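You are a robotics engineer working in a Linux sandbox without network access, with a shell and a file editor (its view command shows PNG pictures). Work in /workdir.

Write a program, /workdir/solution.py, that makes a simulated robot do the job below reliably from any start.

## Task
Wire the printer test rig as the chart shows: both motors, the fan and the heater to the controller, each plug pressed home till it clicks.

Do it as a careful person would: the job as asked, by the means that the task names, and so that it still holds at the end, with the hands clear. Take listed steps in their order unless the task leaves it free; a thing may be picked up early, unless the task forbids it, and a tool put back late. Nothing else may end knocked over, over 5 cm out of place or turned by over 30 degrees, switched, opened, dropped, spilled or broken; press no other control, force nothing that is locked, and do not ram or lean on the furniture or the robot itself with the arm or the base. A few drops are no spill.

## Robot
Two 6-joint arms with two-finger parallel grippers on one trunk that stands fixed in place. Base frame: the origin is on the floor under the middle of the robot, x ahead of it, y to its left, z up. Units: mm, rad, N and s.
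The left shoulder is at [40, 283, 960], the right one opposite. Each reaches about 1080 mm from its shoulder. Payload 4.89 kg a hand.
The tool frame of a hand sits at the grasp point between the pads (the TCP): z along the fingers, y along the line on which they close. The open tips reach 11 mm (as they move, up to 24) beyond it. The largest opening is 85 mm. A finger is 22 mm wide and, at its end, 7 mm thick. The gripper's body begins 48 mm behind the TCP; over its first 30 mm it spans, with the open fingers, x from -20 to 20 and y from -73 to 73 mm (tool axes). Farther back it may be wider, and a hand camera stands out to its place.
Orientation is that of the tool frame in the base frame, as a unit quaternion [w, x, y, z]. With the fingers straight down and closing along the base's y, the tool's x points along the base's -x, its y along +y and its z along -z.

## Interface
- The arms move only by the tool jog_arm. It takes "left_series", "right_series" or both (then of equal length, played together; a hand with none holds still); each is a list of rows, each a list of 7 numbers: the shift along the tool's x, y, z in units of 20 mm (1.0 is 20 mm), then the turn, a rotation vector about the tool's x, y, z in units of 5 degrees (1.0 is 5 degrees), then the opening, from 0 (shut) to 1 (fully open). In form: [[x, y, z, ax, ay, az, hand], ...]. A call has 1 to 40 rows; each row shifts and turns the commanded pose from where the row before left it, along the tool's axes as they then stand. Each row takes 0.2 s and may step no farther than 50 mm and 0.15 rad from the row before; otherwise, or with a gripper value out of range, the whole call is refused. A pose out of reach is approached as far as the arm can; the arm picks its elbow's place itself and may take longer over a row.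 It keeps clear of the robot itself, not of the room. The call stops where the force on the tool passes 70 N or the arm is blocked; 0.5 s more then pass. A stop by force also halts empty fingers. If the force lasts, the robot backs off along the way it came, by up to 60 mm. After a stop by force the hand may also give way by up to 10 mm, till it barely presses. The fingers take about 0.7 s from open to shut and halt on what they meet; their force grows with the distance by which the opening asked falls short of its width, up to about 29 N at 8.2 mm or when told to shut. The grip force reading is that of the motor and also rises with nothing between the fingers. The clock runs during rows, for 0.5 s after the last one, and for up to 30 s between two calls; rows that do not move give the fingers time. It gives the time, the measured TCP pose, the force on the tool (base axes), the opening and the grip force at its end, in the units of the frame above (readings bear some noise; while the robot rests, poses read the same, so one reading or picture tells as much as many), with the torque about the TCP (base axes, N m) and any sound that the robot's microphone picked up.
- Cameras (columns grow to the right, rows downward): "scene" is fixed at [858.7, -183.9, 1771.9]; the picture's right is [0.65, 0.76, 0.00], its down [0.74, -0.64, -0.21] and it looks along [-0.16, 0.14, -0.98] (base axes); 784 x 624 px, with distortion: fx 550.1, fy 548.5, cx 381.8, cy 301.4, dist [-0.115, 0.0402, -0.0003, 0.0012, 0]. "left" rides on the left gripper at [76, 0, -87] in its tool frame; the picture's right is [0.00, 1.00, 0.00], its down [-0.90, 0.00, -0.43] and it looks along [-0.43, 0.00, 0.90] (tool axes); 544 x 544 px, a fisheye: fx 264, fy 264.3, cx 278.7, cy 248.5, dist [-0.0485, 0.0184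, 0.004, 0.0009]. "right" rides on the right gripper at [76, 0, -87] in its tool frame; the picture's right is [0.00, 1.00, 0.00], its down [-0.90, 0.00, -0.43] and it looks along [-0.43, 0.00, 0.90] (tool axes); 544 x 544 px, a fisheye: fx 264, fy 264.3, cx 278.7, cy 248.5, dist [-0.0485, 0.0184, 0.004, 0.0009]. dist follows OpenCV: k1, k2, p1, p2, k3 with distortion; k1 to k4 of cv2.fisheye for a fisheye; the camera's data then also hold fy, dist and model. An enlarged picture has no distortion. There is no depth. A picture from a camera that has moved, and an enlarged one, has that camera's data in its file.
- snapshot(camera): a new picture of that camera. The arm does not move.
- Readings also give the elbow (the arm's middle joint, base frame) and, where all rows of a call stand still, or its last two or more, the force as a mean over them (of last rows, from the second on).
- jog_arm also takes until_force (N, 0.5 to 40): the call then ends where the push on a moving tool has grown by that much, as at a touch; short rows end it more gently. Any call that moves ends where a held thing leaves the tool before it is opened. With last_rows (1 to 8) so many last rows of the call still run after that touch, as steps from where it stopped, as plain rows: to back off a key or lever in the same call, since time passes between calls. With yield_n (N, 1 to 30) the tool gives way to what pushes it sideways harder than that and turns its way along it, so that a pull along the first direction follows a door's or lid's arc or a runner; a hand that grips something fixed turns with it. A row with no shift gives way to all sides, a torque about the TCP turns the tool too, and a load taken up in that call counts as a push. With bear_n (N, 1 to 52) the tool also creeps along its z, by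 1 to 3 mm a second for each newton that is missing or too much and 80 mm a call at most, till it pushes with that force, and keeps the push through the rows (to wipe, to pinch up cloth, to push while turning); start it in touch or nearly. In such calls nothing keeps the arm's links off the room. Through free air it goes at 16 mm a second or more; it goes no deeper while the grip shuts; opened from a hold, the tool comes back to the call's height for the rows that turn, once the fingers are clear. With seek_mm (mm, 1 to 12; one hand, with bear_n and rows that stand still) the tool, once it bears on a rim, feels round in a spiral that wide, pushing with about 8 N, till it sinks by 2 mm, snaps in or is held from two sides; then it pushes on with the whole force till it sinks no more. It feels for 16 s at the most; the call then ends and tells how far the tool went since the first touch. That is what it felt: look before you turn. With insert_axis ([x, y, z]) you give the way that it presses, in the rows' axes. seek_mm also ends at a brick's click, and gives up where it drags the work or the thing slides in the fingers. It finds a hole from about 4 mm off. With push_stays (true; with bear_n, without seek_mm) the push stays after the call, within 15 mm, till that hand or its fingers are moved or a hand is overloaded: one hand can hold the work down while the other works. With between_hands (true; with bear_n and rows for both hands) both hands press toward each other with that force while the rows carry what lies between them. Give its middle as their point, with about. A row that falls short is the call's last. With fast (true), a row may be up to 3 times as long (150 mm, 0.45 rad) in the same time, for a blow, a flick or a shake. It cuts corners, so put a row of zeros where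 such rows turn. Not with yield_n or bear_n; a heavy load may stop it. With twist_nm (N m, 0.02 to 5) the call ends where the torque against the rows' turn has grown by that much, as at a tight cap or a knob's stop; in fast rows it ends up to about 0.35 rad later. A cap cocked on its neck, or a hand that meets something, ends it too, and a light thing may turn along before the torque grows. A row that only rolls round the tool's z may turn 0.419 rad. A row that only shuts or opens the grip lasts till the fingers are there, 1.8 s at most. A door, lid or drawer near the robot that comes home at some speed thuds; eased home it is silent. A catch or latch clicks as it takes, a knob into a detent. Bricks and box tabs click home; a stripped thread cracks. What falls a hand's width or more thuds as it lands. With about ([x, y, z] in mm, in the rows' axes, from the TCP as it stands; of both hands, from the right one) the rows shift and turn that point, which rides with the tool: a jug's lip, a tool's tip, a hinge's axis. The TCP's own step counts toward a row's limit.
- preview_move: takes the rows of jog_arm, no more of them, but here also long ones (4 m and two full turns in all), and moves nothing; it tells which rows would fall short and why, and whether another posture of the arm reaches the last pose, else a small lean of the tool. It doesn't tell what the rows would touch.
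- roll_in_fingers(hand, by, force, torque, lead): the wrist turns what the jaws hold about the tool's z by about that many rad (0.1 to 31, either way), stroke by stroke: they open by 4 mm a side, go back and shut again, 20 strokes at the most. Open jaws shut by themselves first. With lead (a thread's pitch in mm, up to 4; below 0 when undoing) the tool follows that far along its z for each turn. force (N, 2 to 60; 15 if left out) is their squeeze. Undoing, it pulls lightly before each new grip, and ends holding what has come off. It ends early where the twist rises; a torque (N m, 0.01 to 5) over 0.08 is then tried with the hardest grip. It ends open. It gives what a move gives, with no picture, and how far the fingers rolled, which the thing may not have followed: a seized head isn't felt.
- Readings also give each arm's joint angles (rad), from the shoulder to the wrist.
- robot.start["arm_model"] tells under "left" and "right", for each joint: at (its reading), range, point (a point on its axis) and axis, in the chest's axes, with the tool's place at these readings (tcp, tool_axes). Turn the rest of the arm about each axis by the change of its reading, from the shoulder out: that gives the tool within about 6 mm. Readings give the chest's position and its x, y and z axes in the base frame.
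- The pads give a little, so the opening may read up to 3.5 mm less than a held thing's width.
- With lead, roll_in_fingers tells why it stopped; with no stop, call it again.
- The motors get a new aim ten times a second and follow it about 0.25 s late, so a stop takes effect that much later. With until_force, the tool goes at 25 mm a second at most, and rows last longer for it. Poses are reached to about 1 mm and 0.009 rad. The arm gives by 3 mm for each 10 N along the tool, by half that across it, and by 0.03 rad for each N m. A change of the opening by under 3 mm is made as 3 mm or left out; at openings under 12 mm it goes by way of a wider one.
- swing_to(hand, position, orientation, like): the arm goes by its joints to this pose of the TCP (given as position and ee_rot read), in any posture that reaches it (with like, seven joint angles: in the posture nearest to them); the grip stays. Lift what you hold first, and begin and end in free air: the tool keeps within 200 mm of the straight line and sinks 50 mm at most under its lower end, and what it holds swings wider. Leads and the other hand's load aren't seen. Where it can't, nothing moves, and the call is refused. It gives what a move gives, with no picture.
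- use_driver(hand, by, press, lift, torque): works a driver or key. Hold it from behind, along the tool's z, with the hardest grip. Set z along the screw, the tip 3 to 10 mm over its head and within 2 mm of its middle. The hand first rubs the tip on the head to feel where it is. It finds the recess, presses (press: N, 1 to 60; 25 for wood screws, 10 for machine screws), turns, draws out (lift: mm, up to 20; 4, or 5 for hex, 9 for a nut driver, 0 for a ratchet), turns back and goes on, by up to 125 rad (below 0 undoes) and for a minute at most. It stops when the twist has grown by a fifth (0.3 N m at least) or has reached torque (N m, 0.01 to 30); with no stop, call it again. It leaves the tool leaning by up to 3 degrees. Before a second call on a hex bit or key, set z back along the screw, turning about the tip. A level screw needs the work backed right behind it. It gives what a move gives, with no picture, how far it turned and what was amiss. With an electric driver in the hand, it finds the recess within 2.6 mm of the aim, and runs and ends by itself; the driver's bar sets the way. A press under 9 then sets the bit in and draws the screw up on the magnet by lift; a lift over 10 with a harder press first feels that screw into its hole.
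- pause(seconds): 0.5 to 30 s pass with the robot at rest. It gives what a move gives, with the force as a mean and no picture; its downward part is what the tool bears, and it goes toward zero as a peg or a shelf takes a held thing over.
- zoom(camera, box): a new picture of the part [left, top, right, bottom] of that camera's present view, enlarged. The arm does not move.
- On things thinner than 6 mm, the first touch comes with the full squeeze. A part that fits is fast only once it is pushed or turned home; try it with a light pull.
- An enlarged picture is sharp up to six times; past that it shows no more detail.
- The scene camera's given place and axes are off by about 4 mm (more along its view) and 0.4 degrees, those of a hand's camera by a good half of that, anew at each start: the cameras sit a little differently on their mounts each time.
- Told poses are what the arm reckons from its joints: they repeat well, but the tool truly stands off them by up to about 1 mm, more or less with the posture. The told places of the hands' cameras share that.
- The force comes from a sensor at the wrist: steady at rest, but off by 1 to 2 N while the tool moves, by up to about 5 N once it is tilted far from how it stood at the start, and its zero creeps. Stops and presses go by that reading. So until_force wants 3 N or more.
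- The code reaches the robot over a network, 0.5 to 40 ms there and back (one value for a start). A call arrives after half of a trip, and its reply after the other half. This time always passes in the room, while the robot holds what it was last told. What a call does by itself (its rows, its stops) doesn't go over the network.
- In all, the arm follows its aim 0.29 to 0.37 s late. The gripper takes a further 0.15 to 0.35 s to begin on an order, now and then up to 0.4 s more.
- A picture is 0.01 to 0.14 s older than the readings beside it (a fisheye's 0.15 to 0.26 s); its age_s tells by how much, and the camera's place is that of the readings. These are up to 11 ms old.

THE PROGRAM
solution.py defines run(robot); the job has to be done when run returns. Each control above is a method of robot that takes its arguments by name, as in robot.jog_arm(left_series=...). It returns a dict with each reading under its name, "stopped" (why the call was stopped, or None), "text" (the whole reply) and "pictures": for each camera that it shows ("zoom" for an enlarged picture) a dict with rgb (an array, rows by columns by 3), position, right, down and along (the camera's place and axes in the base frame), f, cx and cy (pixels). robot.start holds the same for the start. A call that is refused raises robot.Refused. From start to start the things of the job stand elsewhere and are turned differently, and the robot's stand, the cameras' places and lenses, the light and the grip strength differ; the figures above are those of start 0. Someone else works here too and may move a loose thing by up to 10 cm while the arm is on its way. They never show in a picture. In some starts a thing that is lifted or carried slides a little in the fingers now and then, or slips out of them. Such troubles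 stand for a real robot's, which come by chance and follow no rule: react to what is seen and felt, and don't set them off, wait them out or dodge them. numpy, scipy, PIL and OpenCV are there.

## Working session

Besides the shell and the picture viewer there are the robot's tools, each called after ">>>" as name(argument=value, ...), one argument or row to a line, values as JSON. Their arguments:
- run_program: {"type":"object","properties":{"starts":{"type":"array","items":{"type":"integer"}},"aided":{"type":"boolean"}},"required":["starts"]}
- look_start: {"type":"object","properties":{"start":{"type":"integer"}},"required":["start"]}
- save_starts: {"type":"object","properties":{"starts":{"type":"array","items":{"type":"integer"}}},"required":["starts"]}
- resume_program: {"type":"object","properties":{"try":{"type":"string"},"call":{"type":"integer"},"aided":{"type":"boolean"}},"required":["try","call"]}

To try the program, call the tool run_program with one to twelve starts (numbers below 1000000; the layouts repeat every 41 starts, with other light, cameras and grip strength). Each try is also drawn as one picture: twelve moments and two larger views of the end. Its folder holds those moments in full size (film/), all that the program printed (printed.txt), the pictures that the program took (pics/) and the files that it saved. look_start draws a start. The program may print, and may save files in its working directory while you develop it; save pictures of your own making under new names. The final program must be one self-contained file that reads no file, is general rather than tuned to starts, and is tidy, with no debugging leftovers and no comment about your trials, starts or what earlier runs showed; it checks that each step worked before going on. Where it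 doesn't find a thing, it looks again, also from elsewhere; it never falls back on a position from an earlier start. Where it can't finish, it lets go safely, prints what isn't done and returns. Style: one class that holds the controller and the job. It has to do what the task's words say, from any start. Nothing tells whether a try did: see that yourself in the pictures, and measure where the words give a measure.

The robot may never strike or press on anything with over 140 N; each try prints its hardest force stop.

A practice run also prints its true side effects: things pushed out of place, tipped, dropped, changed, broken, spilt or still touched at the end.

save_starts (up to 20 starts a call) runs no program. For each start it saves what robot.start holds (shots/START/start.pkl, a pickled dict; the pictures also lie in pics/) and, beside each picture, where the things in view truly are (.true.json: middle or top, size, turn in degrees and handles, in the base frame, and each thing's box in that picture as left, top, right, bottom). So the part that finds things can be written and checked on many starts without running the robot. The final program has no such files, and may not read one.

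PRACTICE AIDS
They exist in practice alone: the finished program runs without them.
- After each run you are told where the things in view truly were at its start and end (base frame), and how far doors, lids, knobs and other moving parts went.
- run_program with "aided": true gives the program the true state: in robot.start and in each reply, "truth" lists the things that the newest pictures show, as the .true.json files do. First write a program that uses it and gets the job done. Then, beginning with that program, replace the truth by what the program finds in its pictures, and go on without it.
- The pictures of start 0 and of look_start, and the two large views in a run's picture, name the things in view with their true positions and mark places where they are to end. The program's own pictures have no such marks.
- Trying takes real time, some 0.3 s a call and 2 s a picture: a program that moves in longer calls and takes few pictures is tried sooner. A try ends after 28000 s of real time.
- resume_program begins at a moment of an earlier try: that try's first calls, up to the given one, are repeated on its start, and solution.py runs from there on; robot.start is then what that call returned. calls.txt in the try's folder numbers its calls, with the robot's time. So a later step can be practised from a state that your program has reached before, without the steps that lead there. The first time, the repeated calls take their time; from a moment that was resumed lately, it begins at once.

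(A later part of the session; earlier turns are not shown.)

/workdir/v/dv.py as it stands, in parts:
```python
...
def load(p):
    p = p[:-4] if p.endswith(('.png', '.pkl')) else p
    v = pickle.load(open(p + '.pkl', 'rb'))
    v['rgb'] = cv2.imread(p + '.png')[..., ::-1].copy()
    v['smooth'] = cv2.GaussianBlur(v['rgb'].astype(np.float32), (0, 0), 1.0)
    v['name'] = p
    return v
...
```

```bash
cd /workdir && cat src/z_debug.py; cat /tmp/held_new.py; ls v runs
```

```text
import pickle, time, os, functools
np.set_printoptions(precision=1, suppress=True, linewidth=200)
LOG = open("log.txt", "w")
def log(*a): print(*a, file=LOG, flush=True)
def fmt(v):
    if isinstance(v, np.ndarray) and v.shape == (4, 4): return f"P{v[:3,3]}z{(v[:3,2]*100).round().astype(int)}x{(v[:3,0]*100).round().astype(int)}"
    if isinstance(v, dict): return "{..}"
    if isinstance(v, (list, tuple)): return "[" + ",".join(fmt(a) for a in v[:5]) + "]"
    if isinstance(v, (float, np.floating)): return f"{v:.2f}"
    return str(v)
STATE = {"n": 0, "pic": 0, "ctx": ""}
def traced(owner, name, args=True):
    f = getattr(owner, name) if owner else globals()[name]
    @functools.wraps(f)
    def g(*a, **k):
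        if owner:
            old = STATE["ctx"]; STATE["ctx"] = name
            log(f"> {name}", *(fmt(x) for x in a[1:] if args), f"#{STATE['n']}")
        try: r = f(*a, **k)
        except Exception as e:
            log(f"! {name} {e!r}"); raise
        finally:
            if owner: STATE["ctx"] = old
        if r is not None or not owner: log(f"< {name}", fmt(r))
        return r
    if owner: setattr(owner, name, g)
    else: globals()[name] = g
for n in TRACE_METHODS.split() if (TRACE_METHODS := "locate_rig read_chart draw_clear measure plan_grasp take check_hold insert connect relocate lay_down press_home let_go inspect recover drag_out") else []:
    if hasattr(RigWirer, n): traced(RigWirer, n)
for n in "find_rig fit_plug fit_held".split():
    if n in globals(): traced(None, n)
_call = RigWirer.call
def call(self, control, **k):
    r = _call(self, control, **k); STATE["n"] += 1
    if control != "pause":
        ex = [l[:110] for l in self.reading["text"].split("\n") if not l.startswith(("clock", "left_", "right_", "chest", "right joints", "left joints"))]
        log("   ", STATE["n"], f"t{self.reading['clock']}", fmt(self.tool()), "F", self.force(), "w", self.reading["right_gripper_width"], {a: b for a, b in k.items() if "series" not in a and a != "insert_axis"} or "", *ex)
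    return r
RigWirer.call = call
_view = RigWirer.view_of
def view_of(self, picture, error):
    v = _view(self, picture, error); STATE["n"] += 1; STATE["pic"] += 1
    name = f"v{STATE['pic']:03d}_{STATE['ctx']}"
    os.makedirs("d", exist_ok=True)
    ok, jpg = cv2.imencode(".png", v["rgb"][..., ::-1]); open(f"d/{name}.png", "wb").write(jpg.tobytes())
    pickle.dump(dict({a: b for a, b in v.items() if a not in ("smooth", "rgb")}, tool=self.tool(), rig=self.rig, seated=set(self.seated), width=self.reading["right_gripper_width"]), open(f"d/{name}.pkl", "wb"))
    tr = STATE.get("truth") or []
    log("    pic", name)
    if tr and STATE["ctx"] in ("check_hold", "take", "inspect"):
        inv = np.linalg.inv(self.tool())
        for t in tr:
            if "plug" in t["name"] and np.linalg.norm(apply(inv, t["centre"])) < 60:
                log("      truth in tool", t["name"], apply(inv, t["centre"]), t.get("yaw"), t.get("tilt"), t["centre"])
    pickle.dump(tr, open(f"d/{name}.truth", "wb"))
    return v
RigWirer.view_of = view_of
_adjust = RigWirer.adjust
def adjust(self, s):
    m = _adjust(self, s); log("    adjust", fmt(self.rig), self.mount_error[:3, 3], np.degrees(difference(np.eye(4), self.mount_error)[3:]) * 10, m); return m
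RigWirer.adjust = adjust
class Spy:
    def __init__(self, robot): self._r = robot
    def __getattr__(self, n):
        a = getattr(self._r, n)
        if n not in ("zoom", "snapshot"): return a
        def g(**k):
            r = a(**k); t = r.get("truth")
            STATE["truth"] = t.get("things", t) if isinstance(t, dict) else t
            return r
        return g
_run = run
def run(robot):
    t = time.time()
    try: _run(Spy(robot))
    finally: log("real", round(time.time() - t), "cpu", round(time.process_time()))
def top_edges(kind, roll):
    """Short pieces (start, end) of the edges that a plug, rolled by an angle, shows from above."""
    def arc(radius, z):
        return [(radius * np.cos(a), radius * np.sin(a), z) for a in np.linspace(-1, 1, 5)]

    lines = [arc(3.9, -24.4), arc(2.8, -33.55), arc(2.2, -34.15)]
    lines += [[(0, side * 3.85, -25), (0, side * 2.8, -33.6)] for side in (-1, 1)]
    if kind == "flat":
        high, wide, nose_high, nose_wide, tip = (8, 7.5, 4, 6, (2, 5.5)) if roll else (7.5, 8, 6, 4, (5.5, 1.8))
        low, inner = high - 1.5, wide - 1.5
        lines += [[(x, -y, z), (x, y, z)] for x, y, z in
                  ((*tip, 13), (low, inner, 0), (high, inner, -1.5), (high, inner, -22.5), (low, inner, -24))]
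        for side in (-1, 1):
            lines += [[(high, side * inner, -2), (high, side * inner, -22)],
                      [(-low, side * 4.5, -24), (-low, side * inner, -24)],
                      [(low, side * inner, 0), (low, side * wide, -1.5), (low, side * wide, -3.5)],
                      [(nose_high, side * nose_wide, 1.5), (nose_high, side * nose_wide, 11), (tip[0], side * tip[1], 13)]]
    else:
        corners = [(np.cos(a), np.sin(a)) for a in roll + np.radians(np.arange(-150, 151, 60))
                   if np.cos(a) > -0.2]
        lines += [[(r * x, r * y, z) for x, y in corners] for r, z in ((6.3, 0), (7, -22.95), (6.15, -24))]
        lines += [[(7 * x, 7 * y, -1), (7 * x, 7 * y, -22 if x > 0.3 else -3)] for x, y in corners]
        tip = [(0, 2.85 * np.sin(a), 7.2 + 2.8 * np.cos(a)) for a in np.linspace(-1.57, 1.57, 7)]
        lines += [[(0, -2.85, 3.5), *tip, (0, 2.85, 3.5)]]
    pieces = []
    for line in lines:
        for start, end in zip(line, line[1:]):
            spacing = 2.5 if abs(end[2] - start[2]) > 5 else 1.0
            points = np.linspace(start, end, 2 + int(np.linalg.norm(np.subtract(end, start)) / spacing))
            pieces += zip(points, points[1:])
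    return np.array(pieces)


def fit_held(view, kind, guess):
    """Fits a plug between the fingers by its edges; gives its pose, its roll and their strength.

    The values sought are shifts along the line of sight, sideways and along the plug, in mm,
    then pitch and yaw in degrees.
    """
    light = np.log(view["rgb"].astype(np.float32) + 12)
    centre = guess @ pose_of((0, 0, -12))
    sight = unit(apply(np.linalg.inv(centre), view["pose"][:3, 3]))
    axes = np.array([sight, (0, 1, 0), np.cross(sight, (0, 1, 0))])

    def slopes(blur):
        dy, dx = np.gradient(cv2.GaussianBlur(light, (0, 0), blur) * blur, axis=(0, 1))
        return np.stack([(dx * dx).sum(2), -2 * (dx * dy).sum(2), (dy * dy).sum(2)], -1)

    def poses(values):
        moves = np.tile(np.eye(4), (len(values), 1, 1))
        moves[:, :3, :3] = Rotation.from_euler("yx", values[:, 3:], degrees=True).as_matrix()
        moves[:, :3, 3] = values[:, :3] @ axes
        return centre @ moves @ pose_of((0, 0, 12))

    def strength(values, pieces, field):
        moved = poses(values)
        ends = project(view, np.einsum("nij,kej->nkei", moved[:, :3, :3], pieces) + moved[:, None, None, :3, 3])
        middle, (u, v) = ends.mean(2).astype(np.float32), (ends[:, :, 1] - ends[:, :, 0]).T
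        terms = cv2.remap(field, middle[..., 0], middle[..., 1], cv2.INTER_LINEAR).T
        across = np.sqrt(abs((terms * (v * v, u * v, u * u)).sum(0)) / (u * u + v * v))
        return (across / (across + 0.1)).mean(0) - 0.0008 * values[:, 0] ** 2

    fields, fits = (slopes(2.0), slopes(1.0)), []
    grid = np.array(list(itertools.product((-4, -2, 0, 2, 4), (-0.5, 0, 0.5), np.arange(-12, 12.1, 0.5),
                                           range(-20, 21, 4), (0,))))
    for roll in np.radians((0, 90) if kind == "flat" else (0, 15, 30, 45)):
        pieces = top_edges(kind, roll)
        for values in grid[np.argsort(-strength(grid, pieces, fields[0]))[:3]]:
            for field, size in zip(fields, (1, 0.4)):
                simplex = values + size * np.vstack([np.zeros(5), np.diag([2, 0.3, 0.4, 3, 1.5])])
                fit = minimize(lambda v: -strength(v[None], pieces, field)[0], values, method="Nelder-Mead",
                               options={"initial_simplex": simplex, "xatol": 0.1})
                values = fit.x
            fits.append((poses(values[None])[0], roll, -fit.fun))
    return max(fits, key=lambda fit: fit[2])
runs:
002_start0
003_start0
004_start0
005_start0
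006_start0
007_start0
008_start0
009_start0
009_start10
009_start3
009_start8
010_start0
011_start0
012_start1
012_start10
012_start15
012_start2
012_start4
012_start5
012_start6
012_start7

v:
a.png
b.png
ba.py
brief.sh
cal0.pkl
dv.py
ins.py
m0.png
m12.png
m16.png
m4.png
m8.png
main.py
mont.py
o.png
ortho.py
rig.py
rigs.pkl
t2.py
tv.py
u.py
```

View /workdir/start0/pics/000_scene.png

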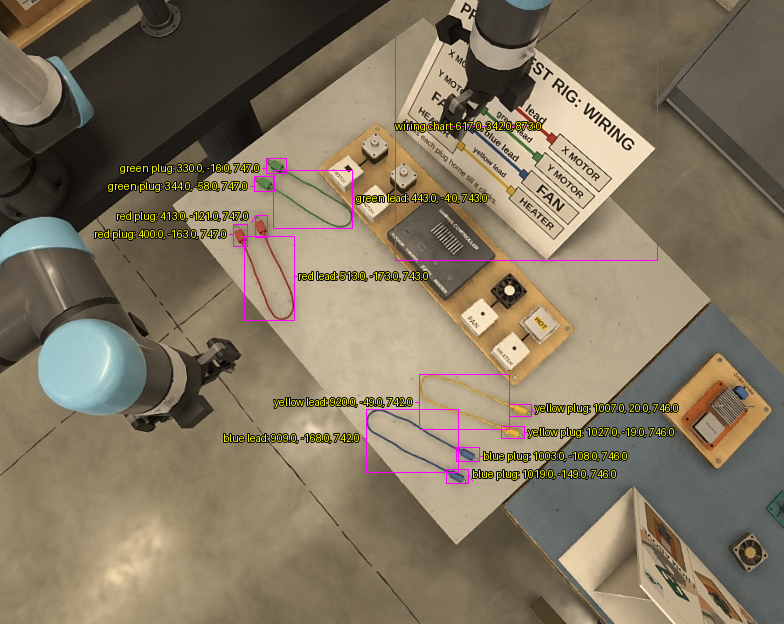

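```bash
cd /workdir && ls runs/012_start3 runs/012_start3/film; ls shots | head -50; cat v/dv.py v/ins.py v/brief.sh v/mont.py; cat /tmp/ev.py
```

```text
0
1
10
11
12
13
14
15
16
17
18
19
2
3
4
5
6
7
8
9
import sys, pickle, glob, numpy as np, cv2
sys.path.insert(0, '/workdir')
from core import *
np.set_printoptions(precision=1, suppress=True, linewidth=200)
def load(p):
    p = p[:-4] if p.endswith(('.png', '.pkl')) else p
    v = pickle.load(open(p + '.pkl', 'rb'))
    v['rgb'] = cv2.imread(p + '.png')[..., ::-1].copy()
    v['smooth'] = cv2.GaussianBlur(v['rgb'].astype(np.float32), (0, 0), 1.0)
    v['name'] = p
    return v
def fmt(v): return f"P{v[:3,3]}z{(v[:3,2]*100).round().astype(int)}x{(v[:3,0]*100).round().astype(int)}"
import sys,re
# summary of each insertion attempt in a log
for d in sys.argv[1:]:
    print('==',d)
    L=open(d+'/log.txt').read().split('\n'); cur=None; out=[]
    for l in L:
        if l.startswith('> connect'):
            if cur: print(cur,' '.join(out))
            cur=l[10:]; out=[]
        m=re.search(r'truth in tool \w+ plug \[(.*?)\] (\S+) (\S+)',l)
        if m:
            v=[float(x) for x in m.group(1).split()]
            if abs(v[1])<15 and v[0]>-20: out.append(f"({v[0]:.0f},{v[2]:.0f}|{m.group(3)})")
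        m=re.search(r'pic v(\d+)_check',l)
        if m: out.append('v'+m.group(1))
        if 'seek_mm' in l: out.append('SEEK')
        if "'until_force': 24" in l: out.append('HARD')
        m=re.search(r'heard: (\w+)',l)
        if m: out.append(m.group(1).upper())
        if l.startswith('! connect'): out.append(l[18:])
        if 'leaves' in l or 'left the' in l or 'slip' in l: out.append('<'+l[90:200]+'>')
    print(cur,' '.join(out))
#!/bin/bash
# brief log of a run
grep -E "^(> (connect|draw|reloc|recover|drag|inspect)|!|< (measure|fit_held)|real)|truth|heard|gives|gave" $1/log.txt | sed -E 's/stopped in row.*//; s/\{.*\}//' | cut -c1-${2:-200}
import sys
from PIL import Image, ImageDraw
out=sys.argv[1]; cols=int(sys.argv[2]); size=int(sys.argv[3]); fs=sys.argv[4:]
ims=[Image.open(f).convert('RGB') for f in fs]
rows=(len(ims)+cols-1)//cols
h=max(int(size*i.height/i.width) for i in ims)
M=Image.new('RGB',(cols*size,rows*h))
for k,(f,i) in enumerate(zip(fs,ims)):
    i=i.resize((size,int(size*i.height/i.width)),Image.LANCZOS); ImageDraw.Draw(i).text((3,3),f.split('/')[-1],fill=(255,0,255))
    M.paste(i,((k%cols)*size,(k//cols)*h))
M.save(out)
import sys; sys.path.insert(0,'/workdir/v')
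from dv import *
from scipy.optimize import minimize
exec(open('/tmp/held_new.py').read())
import time
from multiprocessing import Pool
D=pickle.load(open('/tmp/D.pkl','rb'))
def one(d):
    v=load(d['path']); t=time.time()
    pose,roll,s=fit_held(v,d['kind'],d['guess'])
    off=-10.5 if d['kind']=='flat' else -12
    err=d['guess'][:3,:3].T@(apply(pose,(0,0,off))-d['truth']['centre'])
    return err, np.degrees(np.arccos(-pose[2,2])), np.degrees(roll), s, time.time()-t, np.degrees(difference(d['guess'],pose)[4])
if __name__=='__main__':
    cv2.setNumThreads(1)
    S=[d for d in D if d['truth']['centre'][2]>800 or d['truth']['tilt']>45][::int(sys.argv[1])]
    R=Pool(2).map(one,S)
    pickle.dump((S,R),open('/tmp/R.pkl','wb'))
    for k in ('flat','round'):
        I=[i for i,d in enumerate(S) if d['kind']==k]
        E=np.array([[*R[i][0],R[i][1]-S[i]['truth']['tilt'],R[i][5]] for i in I])
        print(k,len(I),'med',np.median(E,0).round(2).tolist(),'std',E.std(0).round(2).tolist(),'score',np.percentile([R[i][3] for i in I],[0,5,50]).round(2).tolist(),'t',np.mean([R[i][4] for i in I]))
        for i,e in zip(I,E):
            if abs(e[0])>2 or abs(e[3])>2.5: print('  ',S[i]['path'][14:],e,'tilt',S[i]['truth']['tilt'],'roll',R[i][2],round(R[i][3],2),S[i]['width'])ls: cannot access 'runs/012_start3': No such file or directory
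ls: cannot access 'runs/012_start3/film': No such file or directory
```

```bash
cd /workdir && cp /tmp/held_new.py /tmp/ev.py /tmp/D.pkl v/ && ls shots/0 shots/0/pics && python3 - <<'E'
import json,glob,numpy as np
for s in range(20):
    f=sorted(glob.glob(f'shots/{s}/pics/*scene*.true.json'))[0]
    t=json.load(open(f)); t=t.get('things',t) if isinstance(t,dict) else t
    if s==0: print(json.dumps(t)[:1500])
    print(s,' '.join(f"{x['name'][0]}({x['centre'][0]:.0f},{x['centre'][1]:.0f},{x.get('yaw')})" for x in t if 'plug' in x['name']))
E
```

```text
shots/0:
pics
start.pkl

shots/0/pics:
000_left.json
000_left.png
000_left.true.json
000_right.json
000_right.png
000_right.true.json
000_scene.json
000_scene.png
000_scene.true.json
[{"name": "red lead", "centre": [513.0, -173.0, 743.0], "corners": [[578.0, -211.0, 742.0], [587.0, -181.0, 742.0], [433.0, -127.0, 747.0], [421.0, -169.0, 747.0]], "top_z": 747.0, "box": [244, 236, 294, 320]}, {"name": "red plug", "centre": [400.0, -163.0, 747.0], "size": [15.0, 16.0, 47.0], "yaw": -17.0, "tilt": 90, "foot_top_z": [740.0, 755.0], "box": [233, 224, 247, 246]}, {"name": "red plug", "centre": [413.0, -121.0, 747.0], "size": [15.0, 16.0, 47.0], "yaw": -8.0, "tilt": 90, "foot_top_z": [740.0, 755.0], "box": [255, 215, 267, 237]}, {"name": "green lead", "centre": [443.0, -4.0, 743.0], "corners": [[365.0, -51.0, 747.0], [517.0, 1.0, 742.0], [511.0, 32.0, 742.0], [351.0, -10.0, 747.0]], "top_z": 747.0, "box": [273, 170, 352, 228]}, {"name": "green plug", "centre": [344.0, -58.0, 747.0], "size": [15.0, 16.0, 47.0], "yaw": 16.0, "tilt": 90, "foot_top_z": [740.0, 755.0], "box": [254, 176, 274, 191]}, {"name": "green plug", "centre": [330.0, -16.0, 747.0], "size": [15.0, 16.0, 47.0], "yaw": -179.0, "tilt": 90, "foot_top_z": [740.0, 755.0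], "box": [266, 158, 286, 173]}, {"name": "blue lead", "centre": [909.0, -168.0, 742.0], "corners": [[843.0, -210.0, 742.0], [1001.0, -156.0, 746.0], [985.0, -115.0, 746.0], [833.0, -182.0, 742.0]], "top_z": 746.0, "box": [366, 409, 458, 472]}, {"name": "blue plug", "centre": [1019.0, -149.0, 746.0], "size": [12.0, 14.0, 44.0], "yaw": 159.0, "tilt": 90, "foot_top_z": [740.0, 752.0], "box": [446, 469, 468, 483]}, {"name": "blue plug", "cen
0 r(400,-163,-17.0) r(413,-121,-8.0) g(344,-58,16.0) g(330,-16,-179.0) b(1019,-149,159.0) b(1003,-108,-154.0) y(1027,-19,-137.0) y(1007,20,-159.0)
1 r(371,-269,26.0) r(347,-232,73.0) g(469,-142,-39.0) g(492,-104,-20.0) b(961,-273,147.0) b(955,-230,-166.0) y(933,-163,178.0) y(947,-121,156.0)
2 r(261,-136,-32.0) r(285,-99,-24.0) g(405,-52,19.0) g(387,-12,46.0) b(971,-157,147.0) b(989,-119,-44.0) y(998,-32,22.0) y(978,9,142.0)
3 r(357,-163,23.0) r(340,-122,32.0) g(271,71,-22.0) g(267,115,85.0) b(905,-189,149.0) b(897,-146,-164.0) y(848,-54,-145.0) y(834,-12,-167.0)
4 r(381,-176,-15.0) r(392,-134,-5.0) g(264,-52,-36.0) g(286,-14,-21.0) b(950,-168,121.0) b(963,-126,168.0) y(867,-74,-171.0) y(872,-30,167.0)
5 r(316,-229,-23.0) r(333,-189,-14.0) g(262,-96,-18.0) g(271,-53,-1.0) b(823,-251,128.0) b(831,-208,175.0) y(908,-148,-176.0) y(921,-106,154.0)
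6 r(484,-180,16.0) r(471,-138,25.0) g(364,-3,13.0) g(342,35,70.0) b(920,-194,139.0) b(919,-150,-174.0) y(895,-58,-132.0) y(872,-21,-154.0)
7 r(405,-25,25.0) r(409,19,-5.0) g(318,65,-44.0) g(331,107,-7.0) b(860,-22,126.0) b(870,21,-118.0) y(993,-20,129.0) y(990,24,-128.0)
8 r(272,-130,5.0) r(268,-86,12.0) g(441,-60,-53.0) g(463,-22,-20.0) b(844,-128,50.0) b(872,-95,-40.0) y(958,-53,99.0) y(952,-10,142.0)
9 r(437,-153,-2.0) r(438,-109,7.0) g(287,16,-7.0) g(283,60,59.0) b(828,-142,104.0) b(852,-105,151.0) y(945,-58,178.0) y(959,-16,156.0)
10 r(369,-63,3.0) r(366,-19,12.0) g(503,33,28.0) g(479,70,68.0) b(943,-47,124.0) b(954,-4,171.0) y(1007,126,-13.0) y(1014,169,-102.0)
11 r(276,-228,-28.0) r(296,-189,-19.0) g(297,-119,19.0) g(270,-83,143.0) b(991,-231,166.0) b(971,-193,-147.0) y(944,-129,-166.0) y(945,-85,172.0)
12 r(376,-177,18.0) r(362,-135,27.0) g(422,-50,-1.0) g(418,-7,17.0) b(869,-190,145.0) b(864,-146,-168.0) y(841,-50,153.0) y(862,-11,156.0)
13 r(441,-151,85.0) r(424,-118,28.0) g(401,-64,113.0) g(407,-20,103.0) b(853,-163,143.0) b(849,-119,-170.0) y(896,-55,-173.0) y(903,-11,165.0)
14 r(405,-180,-15.0) r(416,-138,-6.0) g(401,-65,-4.0) g(399,-21,14.0) b(1062,-83,152.0) b(1051,-41,-161.0) y(868,-60,-173.0) y(875,-16,165.0)
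15 r(249,-27,5.0) r(248,17,9.0) g(272,62,128.0) g(264,105,101.0) b(896,-179,-86.0) b(879,-138,-99.0) y(956,-72,-160.0) y(953,-28,179.0)
16 r(341,-249,-7.0) r(346,-206,1.0) g(260,32,-27.0) g(259,76,53.0) b(825,-230,127.0) b(833,-187,174.0) y(854,-100,-154.0) y(847,-57,-176.0)
17 r(317,-127,2.0) r(313,-84,20.0) g(430,-70,-18.0) g(438,-27,0.0) b(989,-125,153.0) b(977,-82,-160.0) y(934,-22,74.0) y(960,13,-156.0)
18 r(340,-142,-20.0) r(355,-100,-11.0) g(341,-37,12.0) g(330,5,32.0) b(960,-145,-100.0) b(953,-102,127.0) y(862,-120,-155.0) y(851,-78,-171.0)
19 r(443,-138,1.0) r(443,-94,10.0) g(296,-4,12.0) g(276,35,101.0) b(889,-147,164.0) b(869,-108,-149.0) y(962,-11,163.0) y(963,33,-145.0)
```

```bash
cd /workdir && ls runs/012_start10 runs/012_start10/film; python3 v/ins.py runs/012_start*
```

```text
runs/012_start10:
calls.txt
d
film
film.png
log.txt
pics
printed.txt
solution.py

runs/012_start10/film:
00_0s.png
01_35s.png
02_64s.png
03_101s.png
04_149s.png
05_192s.png
06_272s.png
07_342s.png
08_483s.png
09_680s.png
10_760s.png
11_860s.png
== runs/012_start1
[Y motor,controller] #29 v015 (-2,26|90) v016 (-3,27|0) v017 (-3,27|0) SNAP v018 (-2,27|0)
[X motor,controller] #60 v023 (-3,26|90) v024 (-3,26|1) v025 (-3,26|1) SNAP v026 (-3,27|0)
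[Y motor,device] #91 v031 (-3,25|90) v032 (-4,25|0) v033 (-3,25|1) SNAP v034 (-3,26|0)
[X motor,device] #122 v039 (-3,26|90) v040 (-2,26|0) v041 (-3,26|0) SNAP v042 (-2,26|1)
[fan,controller] #153 v047 (-4,26|90) v048 (-3,25|2) v049 (-3,26|2) SNAP v050 (-3,25|2)
[fan,device] #185 v055 (-2,27|90) v056 (-3,26|1) v057 (-3,26|1) SNAP v058 (-3,26|2)
[heater,controller] #216 v063 (-2,27|90) v064 (-2,26|1) v065 (-2,26|1) SNAP v066 (-2,25|1)
[heater,device] #247 v071 (-4,27|91) v072 (-5,25|1) v073 (-5,25|1) SNAP v074 (-4,26|1)
== runs/012_start10
[Y motor,controller] #29 v015 (-2,26|90) v016 (-2,27|1) v017 (-2,27|1) SNAP v018 (-1,27|1)
[X motor,controller] #60 v023 (-2,26|90) v024 (-2,26|0) v025 (-2,27|1) SNAP v026 (-2,27|1)
[Y motor,device] #91 v031 (-2,27|90) v032 (-2,27|0) v033 (-3,28|0) SNAP v034 (-3,28|1)
[X motor,device] #122 v039 (-3,26|90) v040 (-3,26|1) v041 (-3,26|0) SNAP v042 (-2,26|0)
[fan,controller] #153 v047 (-4,28|90) v048 (-3,27|1) v049 (-3,27|1) SNAP v050 (-3,27|1)
[fan,device] #184 v055 (-4,27|90) v056 (-3,26|1) v057 (-3,27|1) SNAP v058 (-4,27|1)
[heater,controller] #215 'no loose plug of that lead can be gripped')
[heater,controller] #272 'no loose plug of that lead can be gripped')
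[heater,device] #328 'no loose plug of that lead can be gripped')
[heater,device] #385 'no loose plug of that lead can be gripped')
== runs/012_start15
[Y motor,controller] #29 v017 (0,27|90) v018 (0,27|0) v019 (0,27|1) SNAP v020 (0,27|0)
[X motor,controller] #68 v025 (-2,27|90) v026 (-2,26|2) v027 (-2,27|3) SNAP v028 (-3,27|2)
[Y motor,device] #99 'no loose plug of that lead can be gripped')
[Y motor,device] #137 'no loose plug of that lead can be gripped')
[X motor,device] #175 v057 (-2,27|90) v058 (-2,28|5) v059 (-2,27|8) SEEK HARD v060 (-1,27|7) 'the plug did not click')
[X motor,device] #208 'the arm did not get through: None')
[fan,controller] #217 v067 (-5,26|90) v068 (-5,26|1) v069 (-5,25|1) SNAP v070 (-5,26|2)
[fan,device] #248 v075 (-4,26|89) v076 (-4,26|0) v077 (-4,26|0) SEEK HARD v078 (-5,26|6) 'the plug did not click')
[fan,device] #281 v090 (-1,27|92) v091 (-0,27|2) v092 (-1,27|2) SNAP v093 (-1,27|0)
[heater,controller] #333 v098 (-4,26|90) v099 (-4,26|0) v100 (-4,26|0) SEEK HARD v101 (-6,26|6) 'the plug did not click')
[heater,controller] #366 v108 (-3,27|90) v109 (-3,27|2) SNAP v110 (-3,26|1) (18,53|4) SEEK HARD v111 (-5,24|1) (5,47|1) 'the plug did not click')
[heater,device] #406 THUD 'no loose plug of that lead can be gripped')
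[heater,device] #444 'no loose plug of that lead can be gripped')
== runs/012_start2
[Y motor,controller] #29 (-18,50|90) v015 (1,27|90) v016 (1,27|0) v017 (0,27|1) SNAP v018 (0,27|1)
[X motor,controller] #60 v023 (-2,27|90) v024 (-2,27|1) v025 (-2,26|0) SNAP v026 (-2,27|1)
[Y motor,device] #91 v031 (2,33|90) v032 (2,33|11) v033 (3,34|10) SEEK HARD v034 (-6,30|36) 'the plug did not click')
[Y motor,device] #124 (-12,55|53) v047 (-1,26|53) v048 (-1,26|1) v049 (-1,26|1) SNAP v050 (-2,25|1)
[X motor,device] #179 'the plug has been moved')
[X motor,device] #193 v059 (-3,26|90) v060 (-3,26|0) v061 (-3,26|1) SNAP v062 (-4,27|1)
[fan,controller] #224 v067 (-4,26|90) v068 (-5,26|0) v069 (-5,26|0) SNAP v070 (-5,26|1)
[fan,device] #255 v075 (-4,25|90) v076 (-5,26|1) v077 (-5,26|0) SNAP v078 (-5,26|0)
[heater,controller] #286 v083 (-4,24|90) v084 (-5,25|1) v085 (-5,24|0) SNAP v086 (-5,25|0)
[heater,device] #319 v091 (-3,26|90) v092 (-5,26|1) v093 (-4,26|0) SEEK HARD v094 (-7,24|7) 'the plug did not click')
[heater,device] #352 v103 (-4,26|91) v104 (-4,26|1) v105 (-4,25|1) SNAP v106 (-4,26|1)
== runs/012_start4
[Y motor,controller] #29 v015 (-2,26|90) v016 (-2,25|1) v017 (-3,27|1) SNAP v018 (-4,26|1)
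[X motor,controller] #60 v023 (-2,25|90) v024 (-2,26|1) v025 (-2,26|1) SNAP v026 (-3,26|1)
[Y motor,device] #91 v031 (-2,25|90) v032 (-2,26|1) v033 (-3,26|1) SNAP v034 (-2,26|1)
[X motor,device] #122 v039 (-3,26|90) v040 (-3,27|1) v041 (-3,26|0) SEEK SNAP v042 (-3,26|1)
[fan,controller] #154 v047 (-4,26|90) v048 (-6,26|1) v049 (-5,26|0) SNAP v050 (-4,26|2)
[fan,device] #185 v055 (-4,26|90) v056 (-4,26|1) v057 (-5,26|1) SNAP v058 (-4,26|1)
[heater,controller] #216 v063 (-4,26|90) v064 (-5,26|0) v065 (-5,25|0) SNAP v066 (-5,26|1)
[heater,device] #247 v071 (-4,25|90) v072 (-4,26|0) v073 (-5,25|1) SNAP v074 (-4,26|1)
== runs/012_start5
[Y motor,controller] #29 v015 (-3,26|90) v016 (-2,27|0) v017 (-2,27|0) SNAP v018 (-2,27|0)
[X motor,controller] #62 v023 (-2,26|90) v024 (-2,27|1) v025 (-2,27|1) SNAP v026 (-2,26|1)
[Y motor,device] #93 v031 (-5,26|94) v032 (-6,26|2) v033 (-6,26|2) SEEK HARD v034 (-6,25|5) 'the plug did not click')
[Y motor,device] #126 'no loose plug of that lead can be gripped')
[X motor,device] #164 v051 (-3,27|91) v052 (-3,27|1) v053 (-3,26|1) SNAP v054 (-3,27|2)
[fan,controller] #195 v059 (-5,27|90) v060 (-5,27|0) v061 (-5,27|0) SEEK HARD v062 (-8,23|9) 'the plug did not click')
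[fan,controller] #228 'the plug has been moved')
[fan,device] #242 v071 (-5,27|91) v072 (-5,27|2) v073 (-4,27|2) SNAP v074 (-4,27|0)
[heater,controller] #273 (-20,50|90) v079 (-1,27|90) v080 (-0,27|1) v081 (0,27|1) SNAP v082 (0,27|0)
[heater,device] #304 v087 (-4,25|89) v088 (-3,26|2) v089 (-3,26|2) SNAP v090 (-4,26|1)
== runs/012_start6
[Y motor,controller] #29 v015 (1,26|90) v016 (-0,26|0) v017 (-0,26|0) SNAP v018 (0,27|0)
[X motor,controller] #62 v023 (-3,26|90) v024 (-3,26|4) v025 (-2,26|5) SEEK HARD v026 (-2,26|4) 'the plug did not click')
[X motor,controller] #95 v031 (-3,26|90) v032 (-2,26|3) v033 (-4,24|9) (19,54|5) SEEK SNAP v034 (-9,17|3) (15,46|4)
[Y motor,device] #126 v039 (-1,27|90) v040 (-1,26|3) v041 (-2,27|3) SNAP v042 (-1,27|3)
[X motor,device] #157 v047 (-2,26|86) v048 (-3,26|1) v049 (-3,25|1) SEEK HARD v050 (-3,26|1) 'the plug did not click')
[X motor,device] #190 v059 (-2,26|68) v060 (-3,26|1) v061 (-3,25|1) SEEK HARD v062 (-3,25|2) 'the plug did not click')
[fan,controller] #235 v067 (-4,25|90) v068 (-5,25|4) v069 (-5,26|4) SEEK SNAP v070 (-5,23|3)
[fan,device] #267 v075 (-4,25|90) v076 (-4,25|1) v077 (-4,26|0) SNAP v078 (-5,26|1)
[heater,controller] #298 v083 (-4,27|90) v084 (-4,27|1) v085 (-4,26|1) SNAP v086 (-4,26|1)
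[heater,device] #329 v091 (-5,26|90) v092 (-5,26|1) v093 (-5,26|0) SNAP v094 (-4,26|2)
== runs/012_start7
[Y motor,controller] #29 v015 (-2,26|90) v016 (-2,27|0) v017 (-3,26|1) SNAP v018 (-2,26|1)
[X motor,controller] #60 v023 (-2,26|90) v024 (-3,26|0) v025 (-3,26|0) SNAP v026 (-2,26|0)
[Y motor,device] #91 v031 (-1,25|90) v032 (-2,24|1) v033 (-3,24|1) SEEK SNAP v034 (-2,25|1)
[X motor,device] #123 v039 (-1,26|90) v040 (-2,25|1) v041 (-3,26|1) SNAP v042 (-2,26|0)
[fan,controller] #154 v047 (-3,27|90) v048 (-4,26|3) v049 (-4,26|3) SNAP v050 (-4,25|4)
[fan,device] #185 v055 (-4,26|90) v056 (-5,26|1) v057 (-4,26|1) SNAP v058 (-5,25|4)
[heater,controller] #216 v063 (-5,25|90) v064 (-4,25|0) v065 (-4,25|0) SNAP v066 (-5,26|1)
[heater,device] #247 v071 (-4,26|90) v072 (-4,26|1) v073 (-5,26|1) SEEK SNAP v074 (-6,23|2)
```

```bash
cd /workdir && python3 v/mont.py v/a.png 3 640 runs/012_start10/film/0[2-9]*.png runs/012_start10/film/11*.png; python3 v/mont.py v/b.png 4 480 shots/{3,10,15,8,13,14,7,11,9,16,2,19}/pics/000_scene.png
```

```text
(no output)
```

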